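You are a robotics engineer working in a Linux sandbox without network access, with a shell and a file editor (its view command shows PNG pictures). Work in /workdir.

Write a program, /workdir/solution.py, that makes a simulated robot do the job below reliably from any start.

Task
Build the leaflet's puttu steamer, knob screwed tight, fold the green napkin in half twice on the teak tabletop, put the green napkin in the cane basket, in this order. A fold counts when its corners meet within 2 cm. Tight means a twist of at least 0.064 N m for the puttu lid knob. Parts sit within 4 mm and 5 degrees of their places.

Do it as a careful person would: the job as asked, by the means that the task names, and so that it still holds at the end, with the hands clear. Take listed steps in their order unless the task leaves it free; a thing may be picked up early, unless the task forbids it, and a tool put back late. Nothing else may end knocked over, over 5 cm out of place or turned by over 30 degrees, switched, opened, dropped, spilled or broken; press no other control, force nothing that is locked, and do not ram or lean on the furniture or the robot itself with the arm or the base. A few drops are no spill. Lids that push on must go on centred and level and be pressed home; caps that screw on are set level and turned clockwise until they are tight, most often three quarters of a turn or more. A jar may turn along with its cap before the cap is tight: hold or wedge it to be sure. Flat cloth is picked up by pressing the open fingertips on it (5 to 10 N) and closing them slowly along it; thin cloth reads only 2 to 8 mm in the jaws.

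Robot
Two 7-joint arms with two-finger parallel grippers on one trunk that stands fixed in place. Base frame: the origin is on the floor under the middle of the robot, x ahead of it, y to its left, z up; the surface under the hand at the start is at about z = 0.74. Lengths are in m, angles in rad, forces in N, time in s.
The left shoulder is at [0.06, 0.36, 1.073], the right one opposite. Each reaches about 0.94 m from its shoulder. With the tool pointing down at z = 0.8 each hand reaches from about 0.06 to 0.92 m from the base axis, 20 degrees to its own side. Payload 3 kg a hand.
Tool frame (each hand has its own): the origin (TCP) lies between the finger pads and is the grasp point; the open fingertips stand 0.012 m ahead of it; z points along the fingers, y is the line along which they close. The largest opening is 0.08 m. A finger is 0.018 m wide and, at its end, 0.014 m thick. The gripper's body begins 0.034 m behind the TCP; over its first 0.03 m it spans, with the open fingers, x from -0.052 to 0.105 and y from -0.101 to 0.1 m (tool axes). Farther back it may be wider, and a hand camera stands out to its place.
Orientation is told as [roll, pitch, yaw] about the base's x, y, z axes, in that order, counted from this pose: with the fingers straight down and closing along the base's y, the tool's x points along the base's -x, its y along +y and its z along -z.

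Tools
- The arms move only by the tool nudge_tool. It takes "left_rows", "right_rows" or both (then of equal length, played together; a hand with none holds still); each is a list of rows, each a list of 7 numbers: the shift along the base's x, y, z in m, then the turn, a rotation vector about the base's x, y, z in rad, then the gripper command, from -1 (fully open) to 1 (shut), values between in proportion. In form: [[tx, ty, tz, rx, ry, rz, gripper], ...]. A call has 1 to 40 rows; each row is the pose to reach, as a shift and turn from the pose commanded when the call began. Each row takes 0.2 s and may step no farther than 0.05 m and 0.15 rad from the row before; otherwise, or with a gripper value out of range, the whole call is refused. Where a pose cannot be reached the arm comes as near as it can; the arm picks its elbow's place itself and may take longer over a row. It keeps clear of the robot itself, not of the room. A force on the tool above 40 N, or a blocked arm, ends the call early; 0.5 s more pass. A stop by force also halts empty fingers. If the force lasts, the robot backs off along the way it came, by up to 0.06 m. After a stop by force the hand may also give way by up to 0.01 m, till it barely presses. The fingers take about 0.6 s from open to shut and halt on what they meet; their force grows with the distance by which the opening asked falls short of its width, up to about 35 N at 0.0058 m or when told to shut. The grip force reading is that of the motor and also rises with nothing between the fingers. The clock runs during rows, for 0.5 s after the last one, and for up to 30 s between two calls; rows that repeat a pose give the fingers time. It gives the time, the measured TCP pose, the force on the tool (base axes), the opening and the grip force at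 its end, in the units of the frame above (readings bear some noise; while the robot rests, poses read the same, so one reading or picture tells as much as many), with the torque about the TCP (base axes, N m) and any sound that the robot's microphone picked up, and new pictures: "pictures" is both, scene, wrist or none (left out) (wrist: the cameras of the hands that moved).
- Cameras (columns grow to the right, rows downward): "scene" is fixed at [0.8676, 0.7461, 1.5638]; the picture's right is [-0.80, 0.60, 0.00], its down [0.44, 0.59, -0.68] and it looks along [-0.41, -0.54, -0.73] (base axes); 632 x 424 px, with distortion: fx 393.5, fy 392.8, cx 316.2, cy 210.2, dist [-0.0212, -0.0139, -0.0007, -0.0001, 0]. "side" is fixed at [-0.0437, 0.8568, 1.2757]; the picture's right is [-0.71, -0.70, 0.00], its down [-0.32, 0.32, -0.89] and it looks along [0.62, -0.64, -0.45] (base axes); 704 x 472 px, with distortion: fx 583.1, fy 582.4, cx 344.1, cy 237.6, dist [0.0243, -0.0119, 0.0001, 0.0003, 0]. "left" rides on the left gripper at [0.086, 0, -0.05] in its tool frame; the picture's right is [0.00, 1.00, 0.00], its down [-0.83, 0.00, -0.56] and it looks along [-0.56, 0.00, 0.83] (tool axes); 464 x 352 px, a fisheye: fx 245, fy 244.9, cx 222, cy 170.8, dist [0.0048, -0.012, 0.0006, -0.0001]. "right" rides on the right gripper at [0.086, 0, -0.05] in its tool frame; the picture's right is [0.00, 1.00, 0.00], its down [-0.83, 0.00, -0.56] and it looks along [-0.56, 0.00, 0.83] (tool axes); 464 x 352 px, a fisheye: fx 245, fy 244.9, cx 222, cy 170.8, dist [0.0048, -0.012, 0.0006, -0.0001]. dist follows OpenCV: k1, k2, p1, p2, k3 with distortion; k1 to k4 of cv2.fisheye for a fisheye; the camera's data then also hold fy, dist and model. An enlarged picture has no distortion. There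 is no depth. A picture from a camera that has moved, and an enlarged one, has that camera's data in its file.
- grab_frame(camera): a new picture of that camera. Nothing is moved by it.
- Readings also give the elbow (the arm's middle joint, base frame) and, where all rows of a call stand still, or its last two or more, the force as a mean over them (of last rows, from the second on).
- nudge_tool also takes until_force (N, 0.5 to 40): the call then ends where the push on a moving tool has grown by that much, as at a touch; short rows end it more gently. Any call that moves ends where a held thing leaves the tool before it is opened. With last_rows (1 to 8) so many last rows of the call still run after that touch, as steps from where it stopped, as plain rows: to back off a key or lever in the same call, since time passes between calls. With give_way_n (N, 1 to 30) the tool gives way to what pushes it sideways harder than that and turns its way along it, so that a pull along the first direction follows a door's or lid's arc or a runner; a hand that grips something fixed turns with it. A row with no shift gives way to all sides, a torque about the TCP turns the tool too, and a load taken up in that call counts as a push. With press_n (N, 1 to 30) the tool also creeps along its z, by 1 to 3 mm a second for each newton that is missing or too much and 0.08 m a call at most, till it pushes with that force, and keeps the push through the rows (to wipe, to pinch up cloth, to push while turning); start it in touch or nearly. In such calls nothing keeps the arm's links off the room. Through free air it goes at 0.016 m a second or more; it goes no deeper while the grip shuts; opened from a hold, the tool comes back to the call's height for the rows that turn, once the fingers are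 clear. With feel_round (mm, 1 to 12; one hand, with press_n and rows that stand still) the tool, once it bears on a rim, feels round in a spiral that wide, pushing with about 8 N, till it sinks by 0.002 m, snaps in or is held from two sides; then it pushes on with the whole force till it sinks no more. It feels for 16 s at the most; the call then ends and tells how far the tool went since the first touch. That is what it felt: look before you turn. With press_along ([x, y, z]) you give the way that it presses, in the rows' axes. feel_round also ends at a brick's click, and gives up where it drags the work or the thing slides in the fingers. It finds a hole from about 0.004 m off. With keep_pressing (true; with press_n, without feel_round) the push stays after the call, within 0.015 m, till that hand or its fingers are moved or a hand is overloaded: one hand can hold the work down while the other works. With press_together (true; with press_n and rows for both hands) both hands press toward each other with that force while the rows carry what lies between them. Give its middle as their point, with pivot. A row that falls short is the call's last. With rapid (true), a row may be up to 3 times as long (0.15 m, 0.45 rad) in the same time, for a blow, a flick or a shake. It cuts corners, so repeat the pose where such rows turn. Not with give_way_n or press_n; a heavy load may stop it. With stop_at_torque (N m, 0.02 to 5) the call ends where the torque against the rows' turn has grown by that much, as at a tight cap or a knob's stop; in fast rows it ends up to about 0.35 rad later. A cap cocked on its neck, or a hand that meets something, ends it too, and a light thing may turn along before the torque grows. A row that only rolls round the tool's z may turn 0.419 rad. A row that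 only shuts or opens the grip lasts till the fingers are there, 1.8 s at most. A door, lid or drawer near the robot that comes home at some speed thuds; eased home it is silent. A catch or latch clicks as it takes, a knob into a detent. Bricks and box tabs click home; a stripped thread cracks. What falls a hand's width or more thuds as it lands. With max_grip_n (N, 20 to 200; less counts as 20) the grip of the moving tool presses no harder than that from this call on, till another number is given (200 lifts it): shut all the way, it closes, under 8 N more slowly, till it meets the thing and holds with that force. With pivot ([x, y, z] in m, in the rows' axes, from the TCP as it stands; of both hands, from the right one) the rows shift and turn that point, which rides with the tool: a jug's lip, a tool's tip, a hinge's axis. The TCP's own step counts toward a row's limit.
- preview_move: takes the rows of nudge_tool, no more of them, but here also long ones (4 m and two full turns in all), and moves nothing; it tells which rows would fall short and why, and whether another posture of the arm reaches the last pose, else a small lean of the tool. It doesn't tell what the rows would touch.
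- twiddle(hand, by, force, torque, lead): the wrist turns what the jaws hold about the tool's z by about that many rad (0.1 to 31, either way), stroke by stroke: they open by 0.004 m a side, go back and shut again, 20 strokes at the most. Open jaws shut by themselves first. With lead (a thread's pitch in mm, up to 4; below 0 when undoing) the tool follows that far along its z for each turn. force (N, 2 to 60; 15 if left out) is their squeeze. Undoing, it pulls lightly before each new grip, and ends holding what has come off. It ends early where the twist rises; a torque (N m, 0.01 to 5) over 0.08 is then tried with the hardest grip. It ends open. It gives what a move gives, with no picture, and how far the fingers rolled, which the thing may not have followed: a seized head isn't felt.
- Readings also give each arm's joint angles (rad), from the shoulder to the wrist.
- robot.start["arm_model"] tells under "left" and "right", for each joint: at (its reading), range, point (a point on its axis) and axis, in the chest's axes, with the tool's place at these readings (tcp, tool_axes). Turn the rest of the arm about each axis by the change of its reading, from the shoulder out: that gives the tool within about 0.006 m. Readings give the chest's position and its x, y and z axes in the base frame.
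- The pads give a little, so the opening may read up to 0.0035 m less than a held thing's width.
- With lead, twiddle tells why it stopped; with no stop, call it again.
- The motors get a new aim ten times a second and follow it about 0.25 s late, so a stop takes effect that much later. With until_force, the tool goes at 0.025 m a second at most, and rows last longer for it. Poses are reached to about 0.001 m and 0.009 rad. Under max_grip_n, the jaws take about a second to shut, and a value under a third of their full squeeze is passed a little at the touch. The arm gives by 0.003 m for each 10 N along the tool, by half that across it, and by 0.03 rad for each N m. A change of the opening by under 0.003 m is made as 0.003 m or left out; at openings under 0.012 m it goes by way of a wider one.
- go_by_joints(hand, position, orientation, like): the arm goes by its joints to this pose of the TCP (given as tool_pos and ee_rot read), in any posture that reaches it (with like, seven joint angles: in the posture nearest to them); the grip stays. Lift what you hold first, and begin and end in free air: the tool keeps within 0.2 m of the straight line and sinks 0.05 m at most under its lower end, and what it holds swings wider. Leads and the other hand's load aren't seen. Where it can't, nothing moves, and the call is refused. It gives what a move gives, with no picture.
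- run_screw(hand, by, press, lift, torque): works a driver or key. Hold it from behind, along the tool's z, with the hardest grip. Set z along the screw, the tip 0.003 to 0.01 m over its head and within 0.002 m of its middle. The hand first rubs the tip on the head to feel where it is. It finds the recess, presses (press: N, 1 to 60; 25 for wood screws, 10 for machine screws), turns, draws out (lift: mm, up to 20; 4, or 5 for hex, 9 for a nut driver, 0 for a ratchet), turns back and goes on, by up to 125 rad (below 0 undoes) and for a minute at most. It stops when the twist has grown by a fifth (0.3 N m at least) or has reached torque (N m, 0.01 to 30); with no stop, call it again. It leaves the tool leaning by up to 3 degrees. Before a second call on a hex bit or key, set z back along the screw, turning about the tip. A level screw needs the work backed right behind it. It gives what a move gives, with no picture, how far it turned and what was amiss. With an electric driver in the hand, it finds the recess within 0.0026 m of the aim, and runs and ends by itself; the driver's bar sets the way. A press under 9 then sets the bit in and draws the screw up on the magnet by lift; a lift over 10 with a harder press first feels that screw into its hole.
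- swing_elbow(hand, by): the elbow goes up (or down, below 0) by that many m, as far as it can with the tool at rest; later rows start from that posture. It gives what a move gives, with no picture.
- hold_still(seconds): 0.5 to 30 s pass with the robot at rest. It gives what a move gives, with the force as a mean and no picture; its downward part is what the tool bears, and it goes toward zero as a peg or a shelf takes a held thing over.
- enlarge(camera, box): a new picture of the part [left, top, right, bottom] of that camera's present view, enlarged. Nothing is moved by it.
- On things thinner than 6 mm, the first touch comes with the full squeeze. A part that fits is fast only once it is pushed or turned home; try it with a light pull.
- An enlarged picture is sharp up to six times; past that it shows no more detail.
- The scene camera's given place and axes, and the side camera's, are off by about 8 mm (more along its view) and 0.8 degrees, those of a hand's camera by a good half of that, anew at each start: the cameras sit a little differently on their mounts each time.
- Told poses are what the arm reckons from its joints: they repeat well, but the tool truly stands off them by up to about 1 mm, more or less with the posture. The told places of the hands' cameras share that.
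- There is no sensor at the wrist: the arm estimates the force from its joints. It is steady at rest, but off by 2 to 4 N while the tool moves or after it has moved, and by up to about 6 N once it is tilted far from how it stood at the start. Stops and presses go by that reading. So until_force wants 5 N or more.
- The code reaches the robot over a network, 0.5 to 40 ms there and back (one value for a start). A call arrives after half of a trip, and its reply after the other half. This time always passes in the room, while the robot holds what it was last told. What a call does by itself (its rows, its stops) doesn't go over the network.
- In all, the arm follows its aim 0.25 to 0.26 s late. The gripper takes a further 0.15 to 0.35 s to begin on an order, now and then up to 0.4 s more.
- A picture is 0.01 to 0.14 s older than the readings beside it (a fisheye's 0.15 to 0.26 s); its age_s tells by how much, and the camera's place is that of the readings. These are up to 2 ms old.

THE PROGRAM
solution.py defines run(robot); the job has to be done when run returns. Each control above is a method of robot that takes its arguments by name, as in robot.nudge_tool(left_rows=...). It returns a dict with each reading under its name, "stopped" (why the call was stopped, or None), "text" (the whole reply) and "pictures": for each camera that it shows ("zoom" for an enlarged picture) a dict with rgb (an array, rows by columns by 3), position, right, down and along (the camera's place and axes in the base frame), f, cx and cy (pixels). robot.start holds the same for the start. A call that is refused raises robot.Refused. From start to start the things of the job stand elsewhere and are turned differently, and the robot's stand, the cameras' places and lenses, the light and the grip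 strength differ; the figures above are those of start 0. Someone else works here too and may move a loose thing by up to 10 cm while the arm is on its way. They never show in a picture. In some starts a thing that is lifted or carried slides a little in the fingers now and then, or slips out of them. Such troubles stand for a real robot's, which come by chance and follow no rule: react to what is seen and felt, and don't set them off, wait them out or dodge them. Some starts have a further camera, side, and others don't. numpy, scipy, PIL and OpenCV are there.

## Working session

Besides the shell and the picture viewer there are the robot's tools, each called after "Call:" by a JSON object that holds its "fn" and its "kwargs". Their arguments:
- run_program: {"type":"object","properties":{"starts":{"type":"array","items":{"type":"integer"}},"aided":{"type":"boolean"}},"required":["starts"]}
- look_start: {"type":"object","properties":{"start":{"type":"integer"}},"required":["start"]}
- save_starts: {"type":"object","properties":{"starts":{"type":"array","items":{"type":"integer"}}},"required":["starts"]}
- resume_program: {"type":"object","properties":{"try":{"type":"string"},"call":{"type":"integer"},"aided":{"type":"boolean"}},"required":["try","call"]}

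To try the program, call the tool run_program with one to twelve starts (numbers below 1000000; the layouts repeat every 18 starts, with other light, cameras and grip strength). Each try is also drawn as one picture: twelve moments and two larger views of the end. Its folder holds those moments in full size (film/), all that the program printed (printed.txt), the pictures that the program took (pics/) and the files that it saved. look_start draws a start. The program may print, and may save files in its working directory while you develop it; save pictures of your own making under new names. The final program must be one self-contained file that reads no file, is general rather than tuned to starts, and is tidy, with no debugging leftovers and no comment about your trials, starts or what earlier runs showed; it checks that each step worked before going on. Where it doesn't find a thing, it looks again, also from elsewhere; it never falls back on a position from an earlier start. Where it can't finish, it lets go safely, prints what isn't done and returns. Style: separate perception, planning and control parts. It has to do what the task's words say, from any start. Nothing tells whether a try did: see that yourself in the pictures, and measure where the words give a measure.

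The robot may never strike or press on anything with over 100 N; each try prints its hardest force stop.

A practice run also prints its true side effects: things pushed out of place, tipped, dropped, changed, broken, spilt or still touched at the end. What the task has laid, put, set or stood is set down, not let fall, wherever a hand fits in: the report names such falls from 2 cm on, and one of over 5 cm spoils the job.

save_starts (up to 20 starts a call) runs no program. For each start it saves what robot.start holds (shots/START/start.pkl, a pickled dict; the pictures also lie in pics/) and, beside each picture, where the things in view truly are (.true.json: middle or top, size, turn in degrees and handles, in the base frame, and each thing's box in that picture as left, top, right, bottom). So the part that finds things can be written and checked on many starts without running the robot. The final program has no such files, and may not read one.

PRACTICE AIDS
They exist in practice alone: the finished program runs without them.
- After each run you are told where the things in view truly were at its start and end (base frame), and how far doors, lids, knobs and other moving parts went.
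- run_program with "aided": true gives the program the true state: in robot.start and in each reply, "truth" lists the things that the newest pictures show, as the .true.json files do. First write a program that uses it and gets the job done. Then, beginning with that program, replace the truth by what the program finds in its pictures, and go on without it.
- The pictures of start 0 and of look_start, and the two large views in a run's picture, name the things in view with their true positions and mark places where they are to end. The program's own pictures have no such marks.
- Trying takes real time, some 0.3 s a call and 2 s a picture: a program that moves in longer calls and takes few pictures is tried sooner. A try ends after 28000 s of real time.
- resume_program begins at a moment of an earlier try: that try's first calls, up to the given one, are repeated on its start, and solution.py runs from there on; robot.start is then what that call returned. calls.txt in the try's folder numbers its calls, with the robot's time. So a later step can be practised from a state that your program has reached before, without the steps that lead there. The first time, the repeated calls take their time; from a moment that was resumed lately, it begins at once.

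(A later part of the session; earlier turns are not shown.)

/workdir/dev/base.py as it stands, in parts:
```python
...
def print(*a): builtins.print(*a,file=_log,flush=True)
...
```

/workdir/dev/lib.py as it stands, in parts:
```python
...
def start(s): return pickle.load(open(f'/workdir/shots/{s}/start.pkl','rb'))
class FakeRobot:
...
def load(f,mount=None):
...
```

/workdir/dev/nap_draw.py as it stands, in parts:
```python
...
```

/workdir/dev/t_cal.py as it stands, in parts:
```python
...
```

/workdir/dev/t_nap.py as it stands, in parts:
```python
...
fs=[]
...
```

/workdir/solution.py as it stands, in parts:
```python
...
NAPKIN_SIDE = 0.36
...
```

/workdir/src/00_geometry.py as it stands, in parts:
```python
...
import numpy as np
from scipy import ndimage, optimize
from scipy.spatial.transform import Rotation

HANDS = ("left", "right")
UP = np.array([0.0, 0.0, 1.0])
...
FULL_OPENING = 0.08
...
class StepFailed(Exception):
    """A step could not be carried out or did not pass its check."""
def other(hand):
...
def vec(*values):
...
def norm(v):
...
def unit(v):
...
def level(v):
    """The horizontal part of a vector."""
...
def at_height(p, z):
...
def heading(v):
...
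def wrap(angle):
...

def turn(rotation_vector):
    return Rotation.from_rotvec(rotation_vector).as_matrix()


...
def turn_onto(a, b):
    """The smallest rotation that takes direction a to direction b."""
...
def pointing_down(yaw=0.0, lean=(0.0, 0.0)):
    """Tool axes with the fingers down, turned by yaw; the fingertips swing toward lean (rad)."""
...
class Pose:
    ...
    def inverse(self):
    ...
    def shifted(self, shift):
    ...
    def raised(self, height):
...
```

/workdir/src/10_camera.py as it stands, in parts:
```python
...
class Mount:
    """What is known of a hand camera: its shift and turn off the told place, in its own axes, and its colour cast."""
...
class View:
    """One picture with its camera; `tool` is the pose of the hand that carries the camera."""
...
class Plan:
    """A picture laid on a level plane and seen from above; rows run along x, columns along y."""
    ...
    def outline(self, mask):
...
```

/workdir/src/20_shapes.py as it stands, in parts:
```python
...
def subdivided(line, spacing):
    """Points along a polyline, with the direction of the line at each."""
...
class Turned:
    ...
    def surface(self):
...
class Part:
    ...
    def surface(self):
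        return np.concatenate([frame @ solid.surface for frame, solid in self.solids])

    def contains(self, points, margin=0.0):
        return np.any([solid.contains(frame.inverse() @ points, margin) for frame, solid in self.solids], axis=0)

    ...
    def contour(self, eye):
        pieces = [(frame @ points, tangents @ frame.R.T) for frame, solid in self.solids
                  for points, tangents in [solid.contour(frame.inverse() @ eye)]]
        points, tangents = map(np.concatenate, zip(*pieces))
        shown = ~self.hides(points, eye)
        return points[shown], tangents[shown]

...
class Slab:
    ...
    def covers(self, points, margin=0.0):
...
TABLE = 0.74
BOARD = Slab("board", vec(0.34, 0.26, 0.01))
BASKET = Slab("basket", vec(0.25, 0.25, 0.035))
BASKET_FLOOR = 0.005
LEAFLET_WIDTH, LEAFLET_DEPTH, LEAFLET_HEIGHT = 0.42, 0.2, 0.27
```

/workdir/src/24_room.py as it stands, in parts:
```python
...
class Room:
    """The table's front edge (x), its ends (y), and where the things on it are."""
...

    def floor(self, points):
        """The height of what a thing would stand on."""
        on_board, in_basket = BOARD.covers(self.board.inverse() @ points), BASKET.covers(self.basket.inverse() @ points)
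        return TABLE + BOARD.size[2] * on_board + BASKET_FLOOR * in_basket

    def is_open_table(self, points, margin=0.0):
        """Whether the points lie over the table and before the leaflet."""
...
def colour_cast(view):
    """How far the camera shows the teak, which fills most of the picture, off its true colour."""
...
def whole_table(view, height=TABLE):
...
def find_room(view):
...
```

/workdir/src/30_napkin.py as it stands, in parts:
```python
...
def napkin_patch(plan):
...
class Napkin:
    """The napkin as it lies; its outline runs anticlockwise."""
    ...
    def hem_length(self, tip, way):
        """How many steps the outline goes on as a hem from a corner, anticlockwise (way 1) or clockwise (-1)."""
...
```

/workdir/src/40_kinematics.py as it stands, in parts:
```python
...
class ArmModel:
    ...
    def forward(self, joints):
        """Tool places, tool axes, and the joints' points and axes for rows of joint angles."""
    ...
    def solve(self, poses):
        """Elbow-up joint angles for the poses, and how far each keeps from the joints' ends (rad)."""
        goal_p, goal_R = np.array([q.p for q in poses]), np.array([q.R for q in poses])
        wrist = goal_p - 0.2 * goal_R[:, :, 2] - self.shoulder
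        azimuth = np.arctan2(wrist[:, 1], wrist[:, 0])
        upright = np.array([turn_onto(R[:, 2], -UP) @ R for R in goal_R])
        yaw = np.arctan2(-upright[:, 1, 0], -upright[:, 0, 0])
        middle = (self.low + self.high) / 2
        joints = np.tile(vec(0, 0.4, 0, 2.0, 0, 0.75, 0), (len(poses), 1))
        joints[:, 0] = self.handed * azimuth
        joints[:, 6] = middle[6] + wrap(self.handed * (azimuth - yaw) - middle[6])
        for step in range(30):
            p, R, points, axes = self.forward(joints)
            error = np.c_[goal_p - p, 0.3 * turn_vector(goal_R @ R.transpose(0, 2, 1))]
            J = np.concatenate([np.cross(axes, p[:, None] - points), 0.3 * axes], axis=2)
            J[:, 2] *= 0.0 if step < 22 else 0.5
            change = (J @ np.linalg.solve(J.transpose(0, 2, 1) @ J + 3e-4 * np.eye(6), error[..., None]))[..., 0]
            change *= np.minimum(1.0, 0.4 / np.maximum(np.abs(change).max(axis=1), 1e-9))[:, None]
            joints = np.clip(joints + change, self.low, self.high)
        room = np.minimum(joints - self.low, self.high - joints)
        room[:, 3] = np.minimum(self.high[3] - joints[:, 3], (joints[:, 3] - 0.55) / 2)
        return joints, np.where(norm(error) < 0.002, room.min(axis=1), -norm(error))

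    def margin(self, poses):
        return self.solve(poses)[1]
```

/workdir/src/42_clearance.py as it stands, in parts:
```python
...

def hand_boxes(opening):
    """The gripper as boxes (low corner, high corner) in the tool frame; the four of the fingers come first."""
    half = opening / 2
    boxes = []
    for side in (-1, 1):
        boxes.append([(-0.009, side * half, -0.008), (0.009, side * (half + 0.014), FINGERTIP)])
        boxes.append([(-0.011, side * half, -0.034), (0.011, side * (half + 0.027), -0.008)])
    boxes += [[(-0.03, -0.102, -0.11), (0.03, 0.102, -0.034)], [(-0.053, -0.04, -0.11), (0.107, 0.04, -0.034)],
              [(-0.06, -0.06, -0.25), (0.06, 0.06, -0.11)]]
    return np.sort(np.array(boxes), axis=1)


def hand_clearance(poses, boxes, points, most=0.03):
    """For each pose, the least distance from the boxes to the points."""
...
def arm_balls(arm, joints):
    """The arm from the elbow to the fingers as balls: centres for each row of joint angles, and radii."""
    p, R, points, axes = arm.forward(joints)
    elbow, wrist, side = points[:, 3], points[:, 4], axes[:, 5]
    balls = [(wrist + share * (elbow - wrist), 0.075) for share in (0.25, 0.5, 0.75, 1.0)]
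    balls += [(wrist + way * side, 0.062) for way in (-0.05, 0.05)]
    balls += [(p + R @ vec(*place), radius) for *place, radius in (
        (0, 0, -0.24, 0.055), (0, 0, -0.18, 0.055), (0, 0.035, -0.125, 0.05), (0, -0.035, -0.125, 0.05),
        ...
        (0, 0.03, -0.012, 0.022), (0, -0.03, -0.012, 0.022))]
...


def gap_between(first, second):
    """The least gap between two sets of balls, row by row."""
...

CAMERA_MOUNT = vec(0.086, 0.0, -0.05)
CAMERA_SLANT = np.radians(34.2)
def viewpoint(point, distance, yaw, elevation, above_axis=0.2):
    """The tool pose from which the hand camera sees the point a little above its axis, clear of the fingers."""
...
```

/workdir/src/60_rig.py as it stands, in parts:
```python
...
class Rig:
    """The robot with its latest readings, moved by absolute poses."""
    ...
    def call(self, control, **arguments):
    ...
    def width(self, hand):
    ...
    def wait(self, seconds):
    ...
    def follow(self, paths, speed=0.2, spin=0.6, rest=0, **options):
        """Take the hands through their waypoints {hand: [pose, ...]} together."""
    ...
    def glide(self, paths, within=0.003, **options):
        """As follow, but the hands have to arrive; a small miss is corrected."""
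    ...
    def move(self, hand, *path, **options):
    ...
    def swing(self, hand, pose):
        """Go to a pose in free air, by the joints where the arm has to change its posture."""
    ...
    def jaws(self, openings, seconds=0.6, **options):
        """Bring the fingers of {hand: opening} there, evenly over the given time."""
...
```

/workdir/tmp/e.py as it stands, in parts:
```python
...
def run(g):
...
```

View /workdir/tmp/a.png

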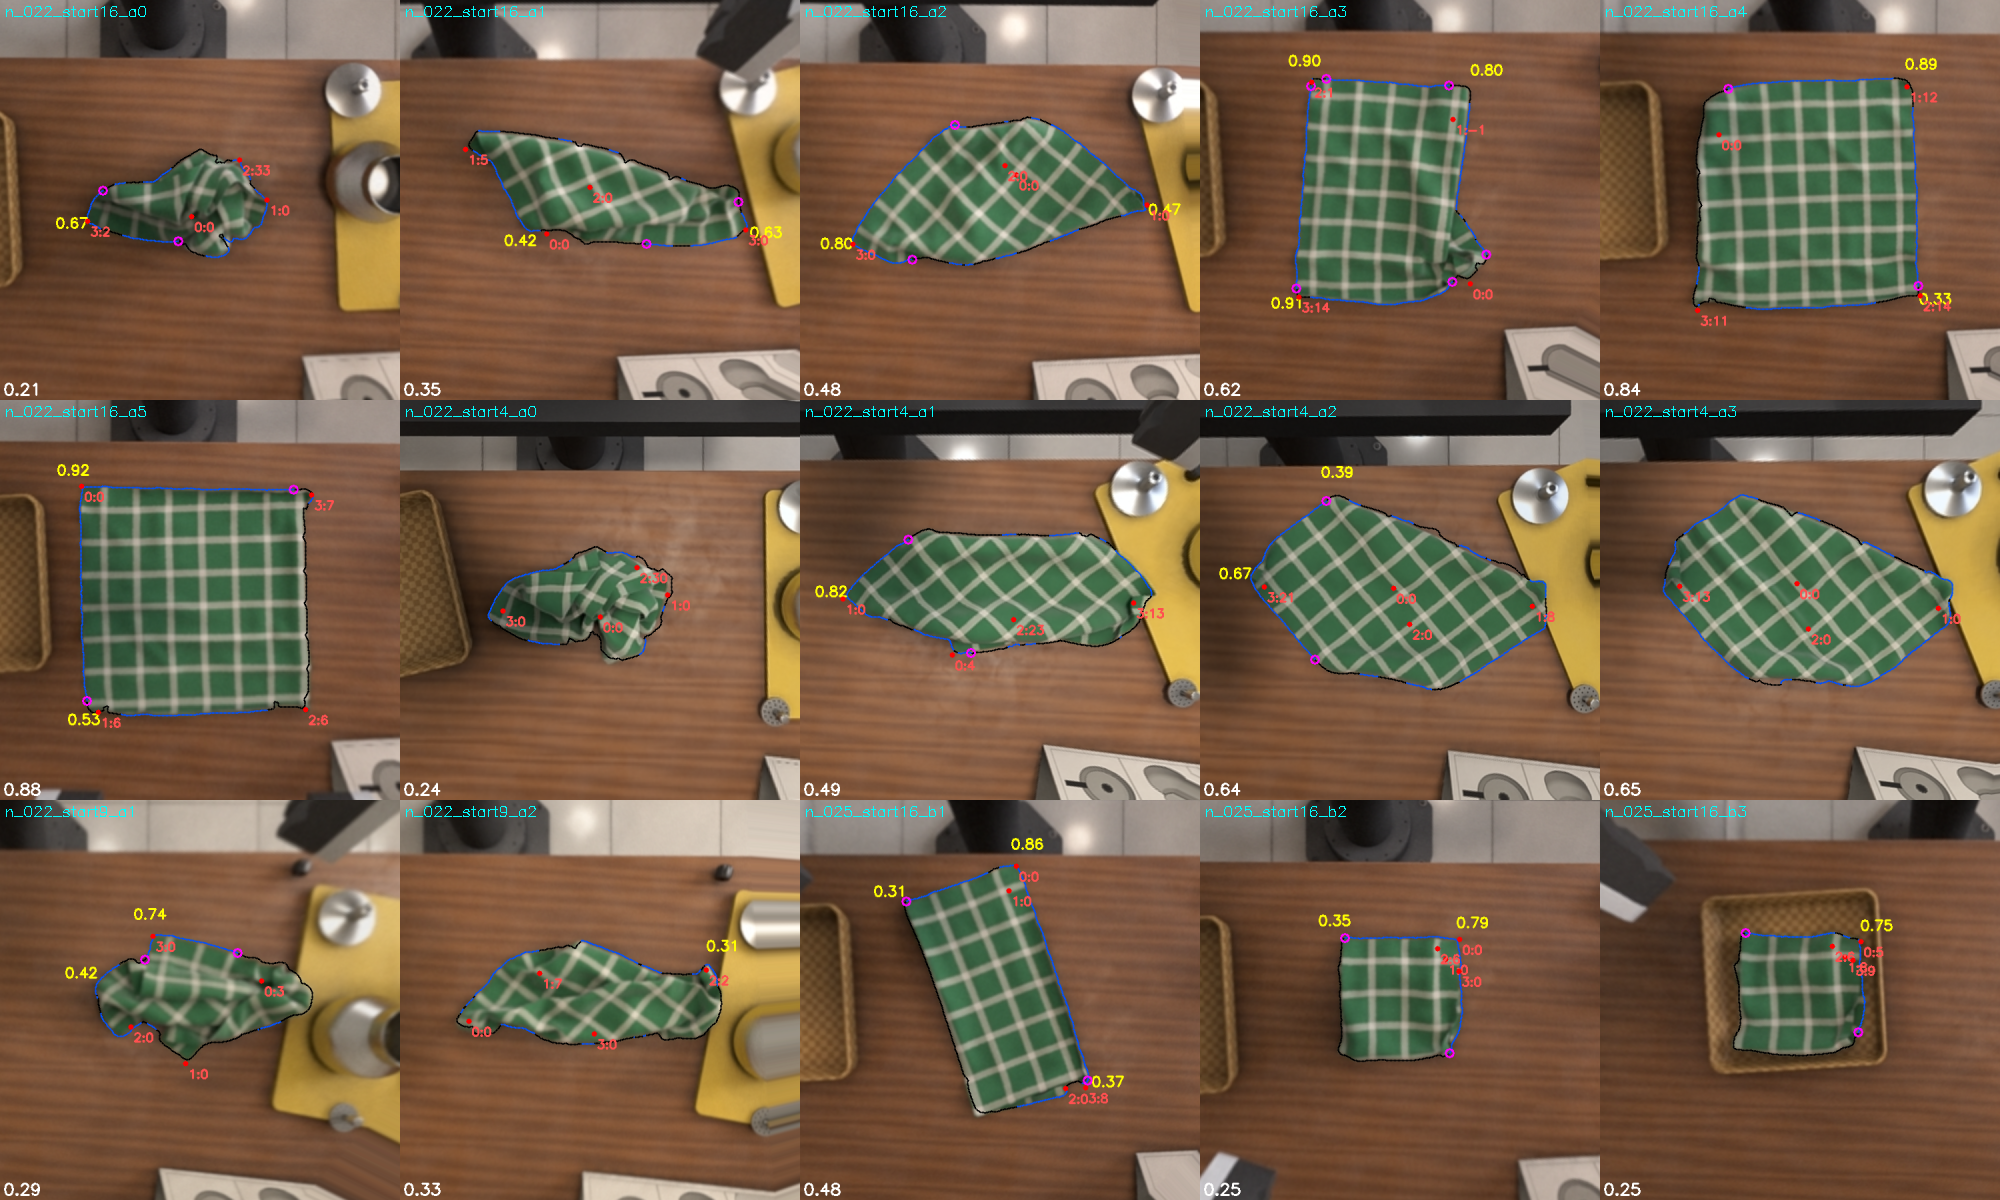

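```bash
cd /workdir
python3 - <<'E'
s=open('src/40_kinematics.py').read()
s=s.replace('''        upright = np.array([turn_onto(R[:, 2], -UP) @ R for R in goal_R])
        yaw = np.arctan2(-upright[:, 1, 0], -upright[:, 0, 0])
''','''        yaw = np.arctan2(-goal_R[:, 1, 0] - goal_R[:, 0, 1], goal_R[:, 1, 1] - goal_R[:, 0, 0])
''')
s=s.replace('''    def margin(self, poses):
        return self.solve(poses)[1]
''','''    def yaw(self, joints):
        """About how far the tool is turned round the vertical, counting whole turns."""
        return self.handed * (joints[..., 0] - joints[..., 6])
''')
open('src/40_kinematics.py','w').write(s)

s=open('src/24_room.py').read()
s=s.replace('''    def floor(self, points):
        """The height of what a thing would stand on."""
        on_board, in_basket = BOARD.covers(self.board.inverse() @ points), BASKET.covers(self.basket.inverse() @ points)
        return TABLE + BOARD.size[2] * on_board + BASKET_FLOOR * in_basket
''','''    def on_board(self, points, margin=0.0):
        return np.zeros(points.shape[:-1], bool) if self.board is None else BOARD.covers(self.board.inverse() @ points, margin)

    def in_basket(self, points, margin=0.0):
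        return np.zeros(points.shape[:-1], bool) if self.basket is None else BASKET.covers(self.basket.inverse() @ points, margin)

    def floor(self, points):
        """The height of what a thing would stand on."""
        return TABLE + BOARD.size[2] * self.on_board(points) + BASKET_FLOOR * self.in_basket(points)

    def obstacles(self, without=()):
        """Points on everything that stands up from the table."""
        clouds = [pose @ part.surface for part, pose in self.parts.items() if part not in without] + [np.empty((0, 3))]
        if self.basket is not None:
            clouds.append(self.basket @ subdivided(BASKET.corners, 0.006)[0])
        if self.leaflet is not None:
            x, y = (grid.ravel() for grid in np.meshgrid(np.linspace(0, 1, 45), np.linspace(-0.5, 0.5, 36)))
            clouds.append(self.leaflet @ np.c_[LEAFLET_DEPTH * x, LEAFLET_WIDTH * y, LEAFLET_HEIGHT * (1 - np.abs(2 * x - 1))])
        return np.concatenate(clouds)
''')
open('src/24_room.py','w').write(s)

s=open('src/20_shapes.py').read()
s=s.replace('''LEAFLET_WIDTH, LEAFLET_DEPTH, LEAFLET_HEIGHT = 0.42, 0.2, 0.27
''','''LEAFLET_WIDTH, LEAFLET_DEPTH, LEAFLET_HEIGHT = 0.42, 0.193, 0.265
SHELF_SETBACK, SHELF_UNDERSIDE = 0.52, 1.35
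''')
open('src/20_shapes.py','w').write(s)

s=open('src/00_geometry.py').read()
s=s.replace("from scipy import ndimage, optimize\n","from scipy import ndimage, signal\nfrom scipy.spatial import cKDTree\n")
s=s.replace('''def turn(rotation_vector):''','''def frame(origin, angle):
    """The level pose whose x axis has the given heading."""
    return Pose(origin, turn(UP * angle))


def turn(rotation_vector):''')
open('src/00_geometry.py','w').write(s)
s=open('src/20_shapes.py').read()
s=s.replace('for frame, solid in','for mount, solid in').replace('frame @ solid','mount @ solid').replace('frame.inverse()','mount.inverse()').replace('(frame @ points, tangents @ frame.R.T)','(mount @ points, tangents @ mount.R.T)').replace('mount','place')
open('src/20_shapes.py','w').write(s)

s=open('src/42_clearance.py').read()
i=s.index('CAMERA_MOUNT = ')
s=s[:i]+'''class Space:
    """Judges hand poses by their ease: 1 where there is room to spare, below 0 where the pose cannot be taken."""

    def __init__(self, arms, room, without=()):
        self.arms, self.room = arms, room
        self.points = room.obstacles(without)
        self.tree = cKDTree(self.points)

    def hand_room(self, poses, opening, most=0.03):
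        boxes = hand_boxes(opening)
        corners = np.array([corner for box in boxes[4:] for corner in itertools.product(*box.T)])
        corners = np.array([pose @ corners for pose in poses])
        return np.minimum(hand_clearance(poses, boxes, self.points, most), (corners[..., 2] - self.room.floor(corners)).min(axis=1))

    def arm_room(self, hand, joints):
        centres, radii = (values for values in arm_balls(self.arms[hand], joints))
        to_shelf = np.maximum(self.room.front + SHELF_SETBACK - centres[..., 0], SHELF_UNDERSIDE - centres[..., 2])
        to_things = np.minimum(self.tree.query(centres, distance_upper_bound=0.15)[0], centres[..., 2] - TABLE)
        return (np.minimum(to_shelf, to_things) - radii)[:, :ARM_BALLS].min(axis=1)

    def ease(self, hand, poses, opening, berth=0.012):
        """The ease of each pose, and the joint angles for it."""
        joints, margin = self.arms[hand].solve(poses)
        ease = np.minimum((margin - 0.02) / 0.15, self.arm_room(hand, joints) / 0.03).clip(None, 1)
        open_ones = np.flatnonzero(ease > 0)
        if len(open_ones):
            room = self.hand_room([poses[i] for i in open_ones], opening, berth + 0.002)
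            ease[open_ones] = np.minimum(ease[open_ones], (room - 0.002) / berth)
        return ease, joints

    def mutual_ease(self, joints):
        """The ease that the two arms leave each other, for rows of joint angles {hand: rows}."""
        return ((gap_between(*(arm_balls(self.arms[hand], joints[hand]) for hand in HANDS)) + 0.04) / 0.05).clip(None, 1)

    def path_ease(self, paths, opening):
        """The least ease along the paths {hand: poses}, which are to be followed without a change of posture."""
        solved = {hand: self.ease(hand, path, opening) for hand, path in paths.items()}
        joints = {hand: rows for hand, (_, rows) in solved.items()}
        if max(np.abs(np.diff(rows, axis=0)).max() for rows in joints.values()) > 1.5:
            return -1.0
        return min([ease.min() for ease, _ in solved.values()] + ([self.mutual_ease(joints).min()] if len(paths) == 2 else []))

    def lifted(self, hand, pose, height):
        """The pose raised to at least that height, and kept off the shoulder, where the arm could not fold enough."""
        rise = max(0.0, height - pose.p[2])
        outward = level(pose.p - 0.2 * pose.axis - self.arms[hand].shoulder)
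        return pose.shifted(UP * rise + unit(outward) * np.clip(0.33 - norm(outward), 0, rise / 2))

    def route(self, hand, start, goal, opening, load=0.0):
        """The lowest poses over start and goal between which the arm can swing by its joints; load hangs under the TCP."""
        arm, routes = self.arms[hand], []
        for height in np.arange(0.88, 1.2, 0.06) + load:
            ends = [self.lifted(hand, pose, height) for pose in (start, goal)]
            joints, margins = arm.solve(ends)
            between = np.linspace(*joints, 14)[1:-1]
            poses = [Pose(p, R) for p, R in zip(*arm.forward(between)[:2])]
            below = np.array([pose.p - UP * load for pose in poses])
            room = min(self.arm_room(hand, between).min(), self.hand_room(poses, opening, 0.05).min(), self.tree.query(below)[0].min() - load / 2)
            routes.append((min(room, 0.04) - (margins[1] < 0) - 0.5 * (margins[0] < 0), ends))
            if routes[-1][0] >= 0.04:
                break
        return max(routes, key=lambda route: route[0])[1]


# ---------------------------------------------------------------------------
# Planning: where to look from
# ---------------------------------------------------------------------------

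'''+s[i:]
s=s.replace("centres, radii = (values for values in arm_balls(self.arms[hand], joints))","centres, radii = arm_balls(self.arms[hand], joints)")
s=s.replace('def hand_boxes(opening):','ARM_BALLS = 8\n\n\ndef hand_boxes(opening):')
s=s.replace('''The arm from the elbow to the fingers as balls: centres for each row of joint angles, and radii."""''','''The arm from the elbow to the fingers as balls, the hand's last: centres for each row of joint angles, and radii."""''')
s=s.rstrip('\n')+'''


def sight_angles(tool, points):
    """The angles (to the right, downward) at which the hand camera sees the points."""
    local = (tool.inverse() @ points - CAMERA_MOUNT) @ turn(vec(0, -CAMERA_SLANT, 0))
    off_axis = np.arctan2(norm(local[:, :2]), local[:, 2])
    return unit(local[:, 1::-1] * (1, -1)) * off_axis[:, None]


def share_in_sight(tool, points):
    right, down = sight_angles(tool, points).T
    return np.mean((np.abs(right) < 0.85) & (down > -0.67) & (down < 0.28))


def plan_look(space, joints, points, distances, elevations, yaws):
    """The easiest pose from which the looking hand sees the points; joints are its present angles."""
    middle = (points.min(axis=0) + points.max(axis=0)) / 2
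    options = list(itertools.product(enumerate(distances), enumerate(elevations), yaws))
    poses = [viewpoint(middle, distance, yaw, elevation) for (_, distance), (_, elevation), yaw in options]
    ease, angles = space.ease(LOOKER, poses, FULL_OPENING, 0.025)
    ranks = np.array([first + second for (first, _), (second, _), _ in options])
    shown = np.array([share_in_sight(pose, points) for pose in poses])
    score = np.where(ease > 0, np.minimum(ease, 0.7) + 3 * shown - 0.1 * ranks - 0.03 * np.abs(angles - joints).max(axis=1), -np.inf)
    if not np.isfinite(score.max()):
        raise StepFailed(f"there is no place from which to look at {np.round(middle, 2)}")
    return poses[np.argmax(score)]


'''
s=s.replace('CAMERA_MOUNT = ','LOOKER = "left"\nALL_ROUND = np.arange(24) * np.pi / 12\nCAMERA_MOUNT = ')
open('src/42_clearance.py','w').write(s)
E
cat > src/46_lays.py <<'E'
# ---------------------------------------------------------------------------
# Planning: hanging the napkin up and laying it down
# ---------------------------------------------------------------------------

PINCH_OPENING = 0.05
TOUCH_HEIGHT = 0.013
NARROWEST_SPAN = 0.134


@dataclass(frozen=True, eq=False)
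class Hang:
    """A way to hang the napkin from one or two pinches.

    Each pinch is a level pose with y along the ridge that it raises and x toward the side that is to lead
    when the cloth is laid; of two pinches the first lies on the +y side. Span, length and width are those
    of the hanging cloth; with slack above 0 the span is uncertain by so much and has to be felt out.
    """
    pinches: tuple
    span: float
    length: float
    width: float
    slack: float = 0.0
    drag: float = 0.05

    @property
    def sides(self):
        return (1, -1) if len(self.pinches) == 2 else (0,)

    @property
    def edge(self):
        if len(self.pinches) == 1:
            return self.pinches[0]
        first, second = self.pinches
        return frame((first.p + second.p) / 2, heading(first.p - second.p) - np.pi / 2)

    @property
    def footprint(self):
        x, y = np.meshgrid(np.linspace(-self.length, 0.015, 9), np.linspace(-0.5, 0.5, 9))
        taper = 1.0 if len(self.pinches) == 2 else np.interp(-x / self.length, (0, 0.6, 1), (0.2, 1, 0.2))
        return np.c_[x.ravel(), (y * taper).ravel() * self.width, np.zeros(x.size)]

    @property
    def descent(self):
        """The places of the held edge, in the frame where it ends, as the cloth is drawn out and down."""
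        length, drag = self.length, self.drag
        return np.array([(-length - drag - 0.03, 0, length + 0.055), (-length - drag + 0.01, 0, length), (-0.55 * length - 0.7 * drag, 0, 0.72 * length),
                         (-0.2 * length - 0.4 * drag, 0, 0.36 * length), (0, 0, 0.035), (0, 0, TOUCH_HEIGHT + 0.004)])


@dataclass(frozen=True, eq=False)
class Carry:
    """A hang with its hands {hand: (pinch number, yaw)}, the frame where the held edge ends, and the turn to there."""
    hang: Hang
    grips: dict
    end: Pose
    sweep: float

    @property
    def picks(self):
        return {hand: self.hang.pinches[i] @ Pose(UP * TOUCH_HEIGHT, pointing_down(yaw)) for hand, (i, yaw) in self.grips.items()}

    def hands(self, edge, span):
        return {hand: edge @ Pose(vec(0, self.hang.sides[i] * span / 2, 0), pointing_down(yaw)) for hand, (i, yaw) in self.grips.items()}

    def hoist(self, span):
        """The hands' paths from the pinches to where the cloth hangs ready to be laid."""
        edge, top = self.hang.edge, self.end @ self.hang.descent[0]
        clear = at_height(edge.p, max(edge.p[2] + 0.1, top[2] - 0.03))
        count = int(max(abs(self.sweep) / 0.3, norm(top - clear) / 0.15)) + 1
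        stops = [{hand: pick.raised(0.05) for hand, pick in self.picks.items()}, self.hands(Pose((edge.p + 2 * clear) / 3, edge.R), span)]
        stops += [self.hands(frame(clear + share * (top - clear), heading(edge.R[:, 0]) + share * self.sweep), span)
                  for share in np.linspace(0, 1, count + 1)]
        return {hand: [stop[hand] for stop in stops] for hand in self.grips}

    def lay(self, span):
        stops = [self.hands(Pose(self.end @ place, self.end.R), span) for place in self.hang.descent]
        return {hand: [stop[hand] for stop in stops] for hand in self.grips}


def on_floor(room, point, angle):
    return frame(at_height(point, room.floor(point)), angle)


def is_even_ground(room, pinch):
    """Whether both fingertips of a pinch bear on one and the same surface."""
    tips = pinch @ np.array(list(itertools.product((-0.042, 0.042), (-0.011, 0.011), (0,))))
    return np.ptp(room.floor(tips)) == 0 and room.is_open_table(pinch @ vec(-0.03, 0, 0)) and room.is_open_table(pinch.p, 0.004)


def table_lays(hang, room, on_teak):
    """Frames where the held edge may end so that the cloth lies free on the table, with a merit for each."""
    lane = room.basket.p[1] + (room.board.p[1] - room.basket.p[1]) / 2
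    x, y, angles = (grid.ravel() for grid in np.meshgrid(room.front + np.arange(0.1, 0.36, 0.015), lane + np.arange(-0.15, 0.35, 0.02),
                                                         np.arange(48) * np.pi / 24))
    turns = turn(np.outer(angles, UP))
    ends = np.c_[x, y, np.full(len(x), TABLE)] + turns[:, :, 0] * hang.length / 2
    rim = hang.footprint[np.pad(np.zeros((7, 7), bool), 1, constant_values=True).ravel()]
    covered = ends[:, None] + rim @ turns.transpose(0, 2, 1)
    free = room.is_open_table(covered, 0.008).all(axis=1) & ~room.in_basket(covered, 0.008).any(axis=1)
    for pose in room.parts.values():
        free &= norm((covered - pose.p)[..., :2]).min(axis=1) > 0.09
    ends, turns, covered = ends[free], turns[free], covered[free]
    swept = covered - turns[:, None, :, 0] * hang.drag
    merit = -3 * room.on_board(covered, 0.02).mean(axis=1) - 3 * room.in_basket(swept, 0.01).mean(axis=1)
    merit -= 0.3 * room.in_basket(covered, 0.03).any(axis=1) + 0.3 * ~room.is_open_table(covered, 0.025).all(axis=1)
    if on_teak:
        merit[room.on_board(covered, 0.012).any(axis=1)] = -np.inf
    return [(Pose(end, R), value) for end, R, value in zip(ends, turns, merit) if np.isfinite(value)]


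def thinned(lays, count):
    """So many of the lays, spread over all headings, the better ones first."""
    groups = {}
    for lay in sorted(lays, key=lambda lay: -lay[1] - 0.3 * np.sin(9973 * lay[0].p.sum())):
        groups.setdefault(round(heading(lay[0].R[:, 0]), 2), []).append(lay)
    return [lay for row in itertools.zip_longest(*groups.values()) for lay in row if lay][:count]


def grip_choices(space, hang):
    """The ways to put the hands on the pinches, with the ease of each."""
    for hands in itertools.permutations(HANDS, len(hang.pinches)):
        for yaws in itertools.product((-np.pi / 2, np.pi / 2), repeat=len(hands)):
            grips = {hand: (i, yaw) for i, (hand, yaw) in enumerate(zip(hands, yaws))}
            inward = sum(side * yaw > 0 for side, yaw in zip(hang.sides, yaws))
            picks = Carry(hang, grips, hang.edge, 0.0).picks
            if len(hands) == 2 and (min(hang.span, norm(picks["left"].p - picks["right"].p)) < NARROWEST_SPAN - 0.002 + 0.07 * inward
                                    or unit(picks["left"].p - picks["right"].p)[1] < -0.3):
                continue
            ease = space.path_ease({hand: [pick, pick.raised(0.08)] for hand, pick in picks.items()}, PINCH_OPENING)
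            if ease > 0:
                yield grips, ease


def plan_carry(space, hang, lays, sequel=None):
    """The best way to carry the hang to one of the lays, or None; sequel rates a lay by what is to follow it."""
    if not all(is_even_ground(space.room, pinch) for pinch in hang.pinches):
        return None
    choices = list(grip_choices(space, hang))
    lays = thinned(lays(), 260) if choices else []
    if not lays:
        return None
    ends, merits = [end for end, _ in lays], np.array([merit for _, merit in lays])
    merits = merits + (sequel(ends) if sequel else 0)

    @functools.cache
    def judged(hand, i, yaw):
        hold = Pose(vec(0, hang.sides[i] * hang.span / 2, 0), pointing_down(yaw))
        low, joints = space.ease(hand, [end @ hold.raised(TOUCH_HEIGHT) for end in ends], PINCH_OPENING)
        high, high_joints = space.ease(hand, [end @ hold.shifted(hang.descent[0]) for end in ends], 0.0)
        return np.minimum(low, high), joints, high_joints

    ranked = []
    for grips, pick_ease in choices:
        rated = {hand: judged(hand, *grip) for hand, grip in grips.items()}
        ease = np.min([values[0] for values in rated.values()], axis=0)
        if len(grips) == 2:
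            ease = np.minimum(ease, space.mutual_ease({hand: values[1] for hand, values in rated.items()}))
        hand, pick = next(iter(Carry(hang, grips, hang.edge, 0.0).picks.items()))
        arm = space.arms[hand]
        rough = arm.yaw(rated[hand][2]) - arm.yaw(arm.solve([pick])[0])
        for i in np.flatnonzero(ease > 0):
            sweep = rough[i] + wrap(heading(ends[i].R[:, 0]) - heading(hang.edge.R[:, 0]) - rough[i])
            ranked.append((merits[i] + ease[i] + pick_ease - 0.1 * abs(sweep), Carry(hang, grips, ends[i], sweep)))
    for _, carry in sorted(ranked, key=lambda entry: -entry[0])[:25]:
        hoist, lay = carry.hoist(hang.span), carry.lay(hang.span)
        if space.path_ease({hand: hoist[hand] + lay[hand] for hand in carry.grips}, 0.0) > 0:
            return carry
    return None


def pinch_pair_ease(space, edges, span):
    """For each edge frame, how easily two hands with their cameras outward could pinch its ends."""
    best = np.full(len(edges), -1.0)
    for sides in ((1, -1), (-1, 1)):
        usable = [i for i, edge in enumerate(edges) if sides[0] * edge.R[1, 1] > -0.1]
        if usable:
            rated = {hand: space.ease(hand, [edges[i] @ Pose(vec(0, side * span / 2, TOUCH_HEIGHT), pointing_down(-side * np.pi / 2)) for i in usable],
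                                      PINCH_OPENING) for hand, side in zip(HANDS, sides)}
            ease = np.min([values[0] for values in rated.values()] + [space.mutual_ease({hand: values[1] for hand, values in rated.items()})], axis=0)
            best[usable] = np.maximum(best[usable], ease)
    return best


# ---------------------------------------------------------------------------
# Planning: spreading the napkin
# ---------------------------------------------------------------------------

HEM_INSET, CORNER_INSET = 0.012, 0.010


def hem_hangs(napkin, room):
    """Hangs from a corner and a second point of its hem, each with a merit."""
    for tip, way in itertools.product(napkin.tips, (1, -1)):
        steps = napkin.hem_length(tip, way)
        if tip.likeness < 0.55 or steps * OUTLINE_STEP < 0.1:
            continue
        along = tip.edges[(1 - way) // 2]
        outward = way * np.cross(along, UP)
        first = on_floor(room, tip.p + CORNER_INSET * along - HEM_INSET * outward, heading(outward))
        ends = [end for end in napkin.tips if end.likeness > 0.5 and 0.3 < way * (end.index - tip.index) % len(napkin.outline) * OUTLINE_STEP < 0.385]
        if ends and steps * OUTLINE_STEP > 0.26:
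            end = max(ends, key=lambda end: end.likeness)
            along = -end.edges[(1 + way) // 2]
            outward = way * np.cross(along, UP)
            second = on_floor(room, end.p - CORNER_INSET * along - HEM_INSET * outward, heading(outward))
            pinches = (second, first)[::way]
            yield 2 + tip.likeness + end.likeness, Hang(pinches, norm(first.p - second.p), NAPKIN_SIDE - 0.015, NAPKIN_SIDE, 0.03)
        for back in (0.0, 0.03, 0.07):
            index = tip.index + way * (min(steps, 150) - int(back / OUTLINE_STEP))
            outward = np.cross(napkin.tangents[(index - 6 * way) % len(napkin.outline)], UP)
            second = on_floor(room, napkin.run(index, 0) - HEM_INSET * outward, heading(outward))
            span = norm(first.p - second.p)
            yield tip.likeness + 3 * span, Hang((second, first)[::way], span, NAPKIN_SIDE, min(span + 0.1, NAPKIN_SIDE), 0.03)


def tip_hangs(napkin, room):
    """Hangs from one tip, which leave a true corner trailing, each with a merit."""
    for tip in napkin.tips:
        pinch = on_floor(room, tip.p + 0.018 * tip.inward, heading(-tip.inward))
        yield 0.5 * tip.likeness + 2 * norm(tip.p - napkin.middle), Hang((pinch,), 0.0, 0.48, 0.24, drag=0.03)


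def plan_spreading(space, napkin, shunned):
    """The most promising way to spread the napkin further, with no pinch near the shunned points."""
    for _, hang in sorted([*hem_hangs(napkin, space.room), *tip_hangs(napkin, space.room)], key=lambda entry: -entry[0]):
        if any(norm(pinch.p - point) < 0.01 for pinch in hang.pinches for point in shunned):
            continue

        def sequel(ends, hang=hang):
            if len(hang.pinches) == 1:
                hems = [[end @ frame(vec(-hang.length + 0.065, side * 0.055, 0), side * np.pi / 4) for end in ends] for side in (1, -1)]
                return sum(pinch_pair_ease(space, [hem @ frame(np.zeros(3), side * np.pi / 2) for hem in row], 0.17).clip(0, 1)
                           for side, row in zip((1, -1), hems))
            return pinch_pair_ease(space, [end @ frame(vec(0.02 - hang.length, 0, 0), 0) for end in ends], hang.span).clip(0, 1)

        carry = plan_carry(space, hang, functools.partial(table_lays, hang, space.room, False), sequel)
        if carry:
            return carry
    raise StepFailed("no part of the napkin can be taken")


E
cat > src/62_pilot.py <<'E'
# ---------------------------------------------------------------------------
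# Control: moving about the room and looking
# ---------------------------------------------------------------------------

PARKED = {"left": Pose(vec(0.4, 0.55, 1.13), pointing_down()), "right": Pose(vec(0.38, -0.52, 1.1), pointing_down())}


class Pilot:
    """Takes the hands from place to place and keeps the picture of the room."""

    def __init__(self, robot):
        self.rig, self.room, self.mount = Rig(robot), Room(), Mount()

    def space(self, without=()):
        return Space(self.rig.arms, self.room, without)

    def travel(self, hand, goal, without=(), load=0.0):
        """Go over everything to the goal, coming down on it from above."""
        rig = self.rig
        up, over = self.space(without).route(hand, rig.pose(hand), goal, rig.opening[hand], load)
        if norm(up.p - rig.pose(hand).p) > 0.005:
            rig.follow({hand: [up]})
        try:
            rig.swing(hand, over)
        except StepFailed:
            rig.swing(hand, PARKED[hand])
            rig.swing(hand, over)
        if norm(goal.p - rig.pose(hand).p) > 0.004:
            rig.move(hand, goal)

    def park(self, hand):
        if norm(self.rig.pose(hand).p - PARKED[hand].p) > 0.05:
            self.travel(hand, PARKED[hand])

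    def picture(self, points=None, margin=0.0):
        """A picture from the looking hand, enlarged round the points if any are given."""
        rig = self.rig
        tool, opening = rig.pose(LOOKER), rig.width(LOOKER)
        if points is None:
            return View(rig.call("grab_frame", camera=LOOKER)["pictures"][LOOKER], tool, opening, self.mount)
        lens = rig.robot.start["pictures"][LOOKER] if LOOKER in rig.robot.start["pictures"] else rig.call("grab_frame", camera=LOOKER)["pictures"][LOOKER]
        pixels = vec(lens["cx"], lens["cy"]) + lens["f"] * sight_angles(tool, points)
        border = lens["f"] * margin / norm(points.mean(axis=0) - tool @ CAMERA_MOUNT)
        box = np.array([pixels.min(axis=0) - border, pixels.max(axis=0) + border]).clip(0, lens["rgb"].shape[1::-1])
        return View(rig.call("enlarge", camera=LOOKER, box=box.astype(int).ravel().tolist())["pictures"]["zoom"], tool, opening, self.mount)

    def look(self, points, margin, distances, elevations, yaws=ALL_ROUND):
        self.park(other(LOOKER))
        self.travel(LOOKER, plan_look(self.space(), self.rig.joints(LOOKER), points, distances, elevations, yaws))
        self.rig.wait(0.5)
        return self.picture(points, margin)


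E
cat > src/66_cloth.py <<'E'
# ---------------------------------------------------------------------------
# Control: the napkin
# ---------------------------------------------------------------------------

LEAST_CLOTH = 0.0008


class Folder:
    """Spreads the napkin, folds it and puts it in the basket."""

    def __init__(self, pilot):
        self.pilot, self.rig, self.room = pilot, pilot.rig, pilot.room

    def look(self):
        """The napkin as it lies now, sought where it was last known to be and then over the whole table."""
        for distance in (0.52, 0.58, 0.62):
            points = self.room.napkin
            self.view = self.pilot.look(points, 0.07, (distance, distance - 0.06), (1.5, 1.35, 1.2))
            try:
                napkin = Napkin(Plan(self.view, points.min(axis=0) - 0.09, points.max(axis=0) + 0.09, TABLE + 0.002), self.room.front)
                self.room.napkin = napkin.outline[::10]
                if napkin.whole:
                    return napkin
            except StepFailed:
                pass
            plan = whole_table(self.pilot.picture())
            self.room.napkin = plan.outline(napkin_patch(plan))[::10]
        raise StepFailed("the napkin cannot be seen whole")

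    def approach(self, picks):
        """Bring the open hands just over their pinches; two hands come in from their own sides."""
        rig, space = self.rig, self.pilot.space()
        if len(picks) == 1:
            self.pilot.park(other(*picks))
        for hand, pick in picks.items():
            aside = vec(0, 1 if hand == "left" else -1, 0) * 0.09 * (len(picks) - 1)
            options = [space.lifted(hand, pick.shifted(aside * share), height) for share in (1, 0.5, 0) for height in (0.93, 1.0, 0.86)]
            self.pilot.travel(hand, options[np.argmax(space.ease(hand, options, FULL_OPENING)[0].clip(None, 0.5))])
        rig.opening.update({hand: PINCH_OPENING for hand in picks})
        rig.glide({hand: [pick.raised(0.07)] for hand, pick in picks.items()})

    def pinch(self, picks):
        """Press the fingertips on the cloth and close them; tells whether every hand has cloth."""
        rig = self.rig
        rig.glide({hand: [pick.raised(0.004)] for hand, pick in picks.items()}, speed=0.12)
        rig.jaws({hand: PINCH_OPENING for hand in picks}, 0.8, press_n=7)
        if rig.jaws({hand: 0.0 for hand in picks}, 1.4, press_n=7)["stopped"]:
            rig.jaws({hand: 0.0 for hand in picks}, 0.6, press_n=7)
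        return self.holding(picks)

    def holding(self, hands):
        return all(self.rig.width(hand) > LEAST_CLOTH for hand in hands)

    def draw_taut(self, carry, span):
        """Part the hands till the held edge pulls; gives the span at which it is straight but not strained."""
        widest = carry.lay(carry.hang.span + carry.hang.slack)
        stopped = self.rig.follow({hand: path[:1] for hand, path in widest.items()}, speed=0.012, until_force=5)["stopped"]
        return max(span, norm(self.rig.pose("left").p - self.rig.pose("right").p) - 0.012 * bool(stopped))

    def let_go(self, hands, flatten):
        """Open the fingers and lift them off; to flatten the pinched ridge they open while they press on it."""
        rig = self.rig
        if flatten:
            rig.jaws({hand: PINCH_OPENING for hand in hands}, 1.4, press_n=4)
        else:
            rig.jaws({hand: 0.03 for hand in hands}, 0.6)
        rig.follow({hand: [rig.pose(hand).raised(0.06)] for hand in hands}, speed=0.1)
        rig.opening.update({hand: FULL_OPENING for hand in hands})
        aside = {hand: vec(0, 0.05 if hand == "left" else -0.05, 0) * (len(hands) - 1) for hand in hands}
        rig.follow({hand: [rig.pose(hand).shifted(aside[hand] + UP * 0.08)] for hand in hands})

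    def carry_out(self, carry, flatten):
        """Take the napkin up and lay it down as planned; tells whether the hands had it all the way."""
        rig, hang, hands = self.rig, carry.hang, list(carry.grips)
        self.approach(carry.picks)
        if not self.pinch(carry.picks):
            self.let_go(hands, True)
            return False
        span = hang.span - (0.015 if hang.slack else 0.002 * (len(hands) - 1))
        self.room.napkin = carry.end @ hang.footprint
        rig.glide(carry.hoist(span), speed=0.18, rest=3)
        if hang.slack:
            span = self.draw_taut(carry, span)
        rig.glide(carry.lay(span), speed=0.13)
        held = self.holding(hands)
        self.let_go(hands, flatten)
        return held


E
python3 - <<'E'
s=open('/workdir/src/60_rig.py').read()
print(s[-200:])
E
cat > dev/t_lays.py <<'E'
exec(open('/workdir/dev/lib.py').read())
def true_room(d):
    V=[load(d+'/%s.pkl'%n) for n in ('over','s0','s1','s2')]; V[0].mount.cast=colour_cast(V[0]); R=find_room(V[0]); return R
g=Rig(FakeRobot(16))
for d in sorted(glob.glob('runs/027_*'))[int(sys.argv[1])::int(sys.argv[2])]:
    R=true_room(d); S=Space(g.arms,R); lane=(R.basket.p[1]+R.board.p[1])/2; X0=R.front; o=d[-2:]+' X0 %.2f lane %.2f'%(X0,lane)
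    for name,ang,c in (('far',0,vec(X0+.36,lane,.74)),('near',np.pi,vec(X0+.03,lane,.74)),('left',np.pi/2,vec(X0+.2,lane+.15,.74)),('right',-np.pi/2,vec(X0+.2,lane-.15,.74)),('one',0,vec(X0+.2,lane,.74))):
        F=frame(c,ang); t=time.time()
        H=Hang((F,),0.,.48,.24,drag=.03) if name=='one' else Hang(tuple(F@frame(vec(0,k*.17,0),0) for k in (1,-1)),.34,.345,.36,.03)
        sq=None if name=='one' else lambda ends:pinch_pair_ease(S,[e@frame(vec(.02-H.length,0,0),0) for e in ends],H.span).clip(0,1)
        n=len(list(grip_choices(S,H))); C=plan_carry(S,H,lambda:table_lays(H,R,False),sq)
        o+='\n   %s picks %d %.1fs '%(name,n,time.time()-t)+('NONE' if C is None else 'end dx %.2f dy %.2f ang %.0f sweep %.0f %s board %.2f seq %s'%(C.end.p[0]-X0,C.end.p[1]-lane,np.degrees(heading(C.end.R[:,0])),np.degrees(C.sweep),{h[0]:(i,int(np.sign(y))) for h,(i,y) in C.grips.items()},R.on_board(C.end@H.footprint).mean(),sq and sq([C.end])))
    print(o,flush=True)
E
(python3 dev/t_lays.py 0 2 > tmp/o0 2>&1 & python3 dev/t_lays.py 1 2 > tmp/o1 2>&1; wait); cat tmp/o0 tmp/o1
```

```text
width(hand), FULL_OPENING), goal, count + 1)[1:].clip(0, FULL_OPENING)
            steps[hand] = [(self.pose(hand), opening) for opening in [*ramp, goal]]
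        return self.play(steps, **options)



19 X0 0.34 lane 0.20
   far picks 2 0.8s end dx 0.38 dy 0.01 ang 0 sweep 0 {'l': (0, -1), 'r': (1, 1)} board 0.00 seq [0.8333]
   near picks 2 0.8s NONE
   left picks 4 1.0s NONE
   right picks 8 1.4s end dx 0.38 dy 0.01 ang 0 sweep 90 {'l': (0, -1), 'r': (1, 1)} board 0.00 seq [0.8333]
   one picks 3 0.6s end dx 0.49 dy 0.12 ang 22 sweep 22 {'l': (0, -1)} board 0.00 seq None
21 X0 0.29 lane 0.06
   far picks 4 0.9s end dx 0.47 dy 0.01 ang 0 sweep 0 {'l': (0, -1), 'r': (1, 1)} board 0.00 seq [0.8333]
   near picks 0 0.1s NONE
   left picks 4 1.0s NONE
   right picks 8 1.6s end dx 0.47 dy 0.01 ang 0 sweep 90 {'l': (0, -1), 'r': (1, 1)} board 0.00 seq [0.8333]
   one picks 2 0.5s end dx 0.50 dy 0.01 ang 15 sweep 15 {'l': (0, -1)} board 0.00 seq None
23 X0 0.38 lane 0.19
   far picks 0 0.1s NONE
   near picks 2 0.8s NONE
   left picks 4 1.0s NONE
   right picks 4 1.0s NONE
   one picks 3 0.5s end dx 0.05 dy -0.27 ang -112 sweep -112 {'l': (0, 1)} board 0.00 seq None
28 X0 0.29 lane 0.22
   far picks 0 0.1s NONE
   near picks 0 0.1s NONE
   left picks 2 0.9s NONE
   right picks 8 1.6s end dx 0.44 dy -0.08 ang -22 sweep 68 {'l': (0, 1), 'r': (1, 1)} board 0.00 seq [0.8333]
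   one picks 3 0.6s end dx 0.51 dy -0.01 ang 15 sweep 15 {'l': (0, -1)} board 0.00 seq None
31 X0 0.30 lane 0.12
   far picks 0 0.1s NONE
   near picks 0 0.1s NONE
   left picks 0 0.1s NONE
   right picks 8 1.7s NONE
   one picks 2 0.6s end dx 0.50 dy 0.01 ang 15 sweep 15 {'l': (0, -1)} board 0.00 seq None
33 X0 0.23 lane 0.18
   far picks 2 0.8s end dx 0.48 dy -0.09 ang -45 sweep -45 {'l': (0, 1), 'r': (1, 1)} board 0.04 seq [1.]
   near picks 0 0.1s NONE
   left picks 4 1.1s NONE
   right picks 8 2.1s end dx 0.48 dy -0.09 ang -45 sweep 45 {'l': (0, 1), 'r': (1, -1)} board 0.04 seq [1.]
   one picks 3 0.6s end dx 0.55 dy 0.03 ang 0 sweep 0 {'l': (0, -1)} board 0.00 seq None
20 X0 0.34 lane 0.08
   far picks 4 0.9s end dx 0.39 dy -0.03 ang -8 sweep -8 {'l': (0, -1), 'r': (1, 1)} board 0.00 seq [0.8333]
   near picks 2 0.7s NONE
   left picks 4 1.0s NONE
   right picks 8 1.6s NONE
   one picks 2 0.5s end dx 0.42 dy 0.32 ang 60 sweep 60 {'l': (0, -1)} board 0.12 seq None
22 X0 0.23 lane 0.08
   far picks 4 0.8s end dx 0.42 dy -0.05 ang -15 sweep -15 {'l': (0, 1), 'r': (1, 1)} board 0.00 seq [0.9721]
   near picks 0 0.1s NONE
   left picks 4 1.0s NONE
   right picks 8 1.7s end dx 0.42 dy -0.05 ang -15 sweep 75 {'l': (0, 1), 'r': (1, 1)} board 0.00 seq [0.9721]
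   one picks 2 0.5s end dx 0.54 dy -0.03 ang 0 sweep -0 {'l': (0, -1)} board 0.00 seq None
26 X0 0.35 lane 0.17
   far picks 2 0.9s end dx 0.43 dy -0.03 ang -15 sweep -15 {'l': (0, 1), 'r': (1, 1)} board 0.04 seq [0.8333]
   near picks 2 0.7s NONE
   left picks 4 1.0s NONE
   right picks 8 1.5s end dx 0.43 dy -0.03 ang -15 sweep 75 {'l': (0, 1), 'r': (1, 1)} board 0.04 seq [0.8333]
   one picks 3 0.6s end dx 0.49 dy 0.10 ang 22 sweep 22 {'l': (0, -1)} board 0.00 seq None
30 X0 0.24 lane 0.03
   far picks 4 0.9s end dx 0.42 dy -0.03 ang -8 sweep -8 {'l': (0, -1), 'r': (1, 1)} board 0.00 seq [0.8333]
   near picks 0 0.1s NONE
   left picks 4 1.0s NONE
   right picks 8 1.5s end dx 0.49 dy -0.05 ang -15 sweep 75 {'l': (0, 1), 'r': (1, 1)} board 0.00 seq [0.8333]
   one picks 2 0.5s end dx 0.54 dy 0.05 ang 0 sweep 0 {'l': (0, -1)} board 0.00 seq None
32 X0 0.34 lane 0.20
   far picks 2 0.8s end dx 0.39 dy -0.01 ang 0 sweep 0 {'l': (0, -1), 'r': (1, 1)} board 0.00 seq [1.]
   near picks 2 0.7s NONE
   left picks 4 1.0s NONE
   right picks 8 1.5s end dx 0.39 dy -0.01 ang 0 sweep 90 {'l': (0, -1), 'r': (1, 1)} board 0.00 seq [1.]
   one picks 3 0.6s end dx 0.46 dy -0.11 ang -30 sweep -30 {'l': (0, -1)} board 0.00 seq None
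35 X0 0.23 lane 0.15
   far picks 2 0.8s end dx 0.50 dy -0.12 ang -30 sweep -30 {'l': (0, -1), 'r': (1, 1)} board 0.00 seq [1.]
   near picks 0 0.1s NONE
   left picks 4 1.2s NONE
   right picks 8 1.5s end dx 0.50 dy -0.12 ang -30 sweep 60 {'l': (0, -1), 'r': (1, 1)} board 0.00 seq [1.]
   one picks 2 0.5s end dx 0.52 dy 0.01 ang 0 sweep 0 {'l': (0, -1)} board 0.00 seq None
```

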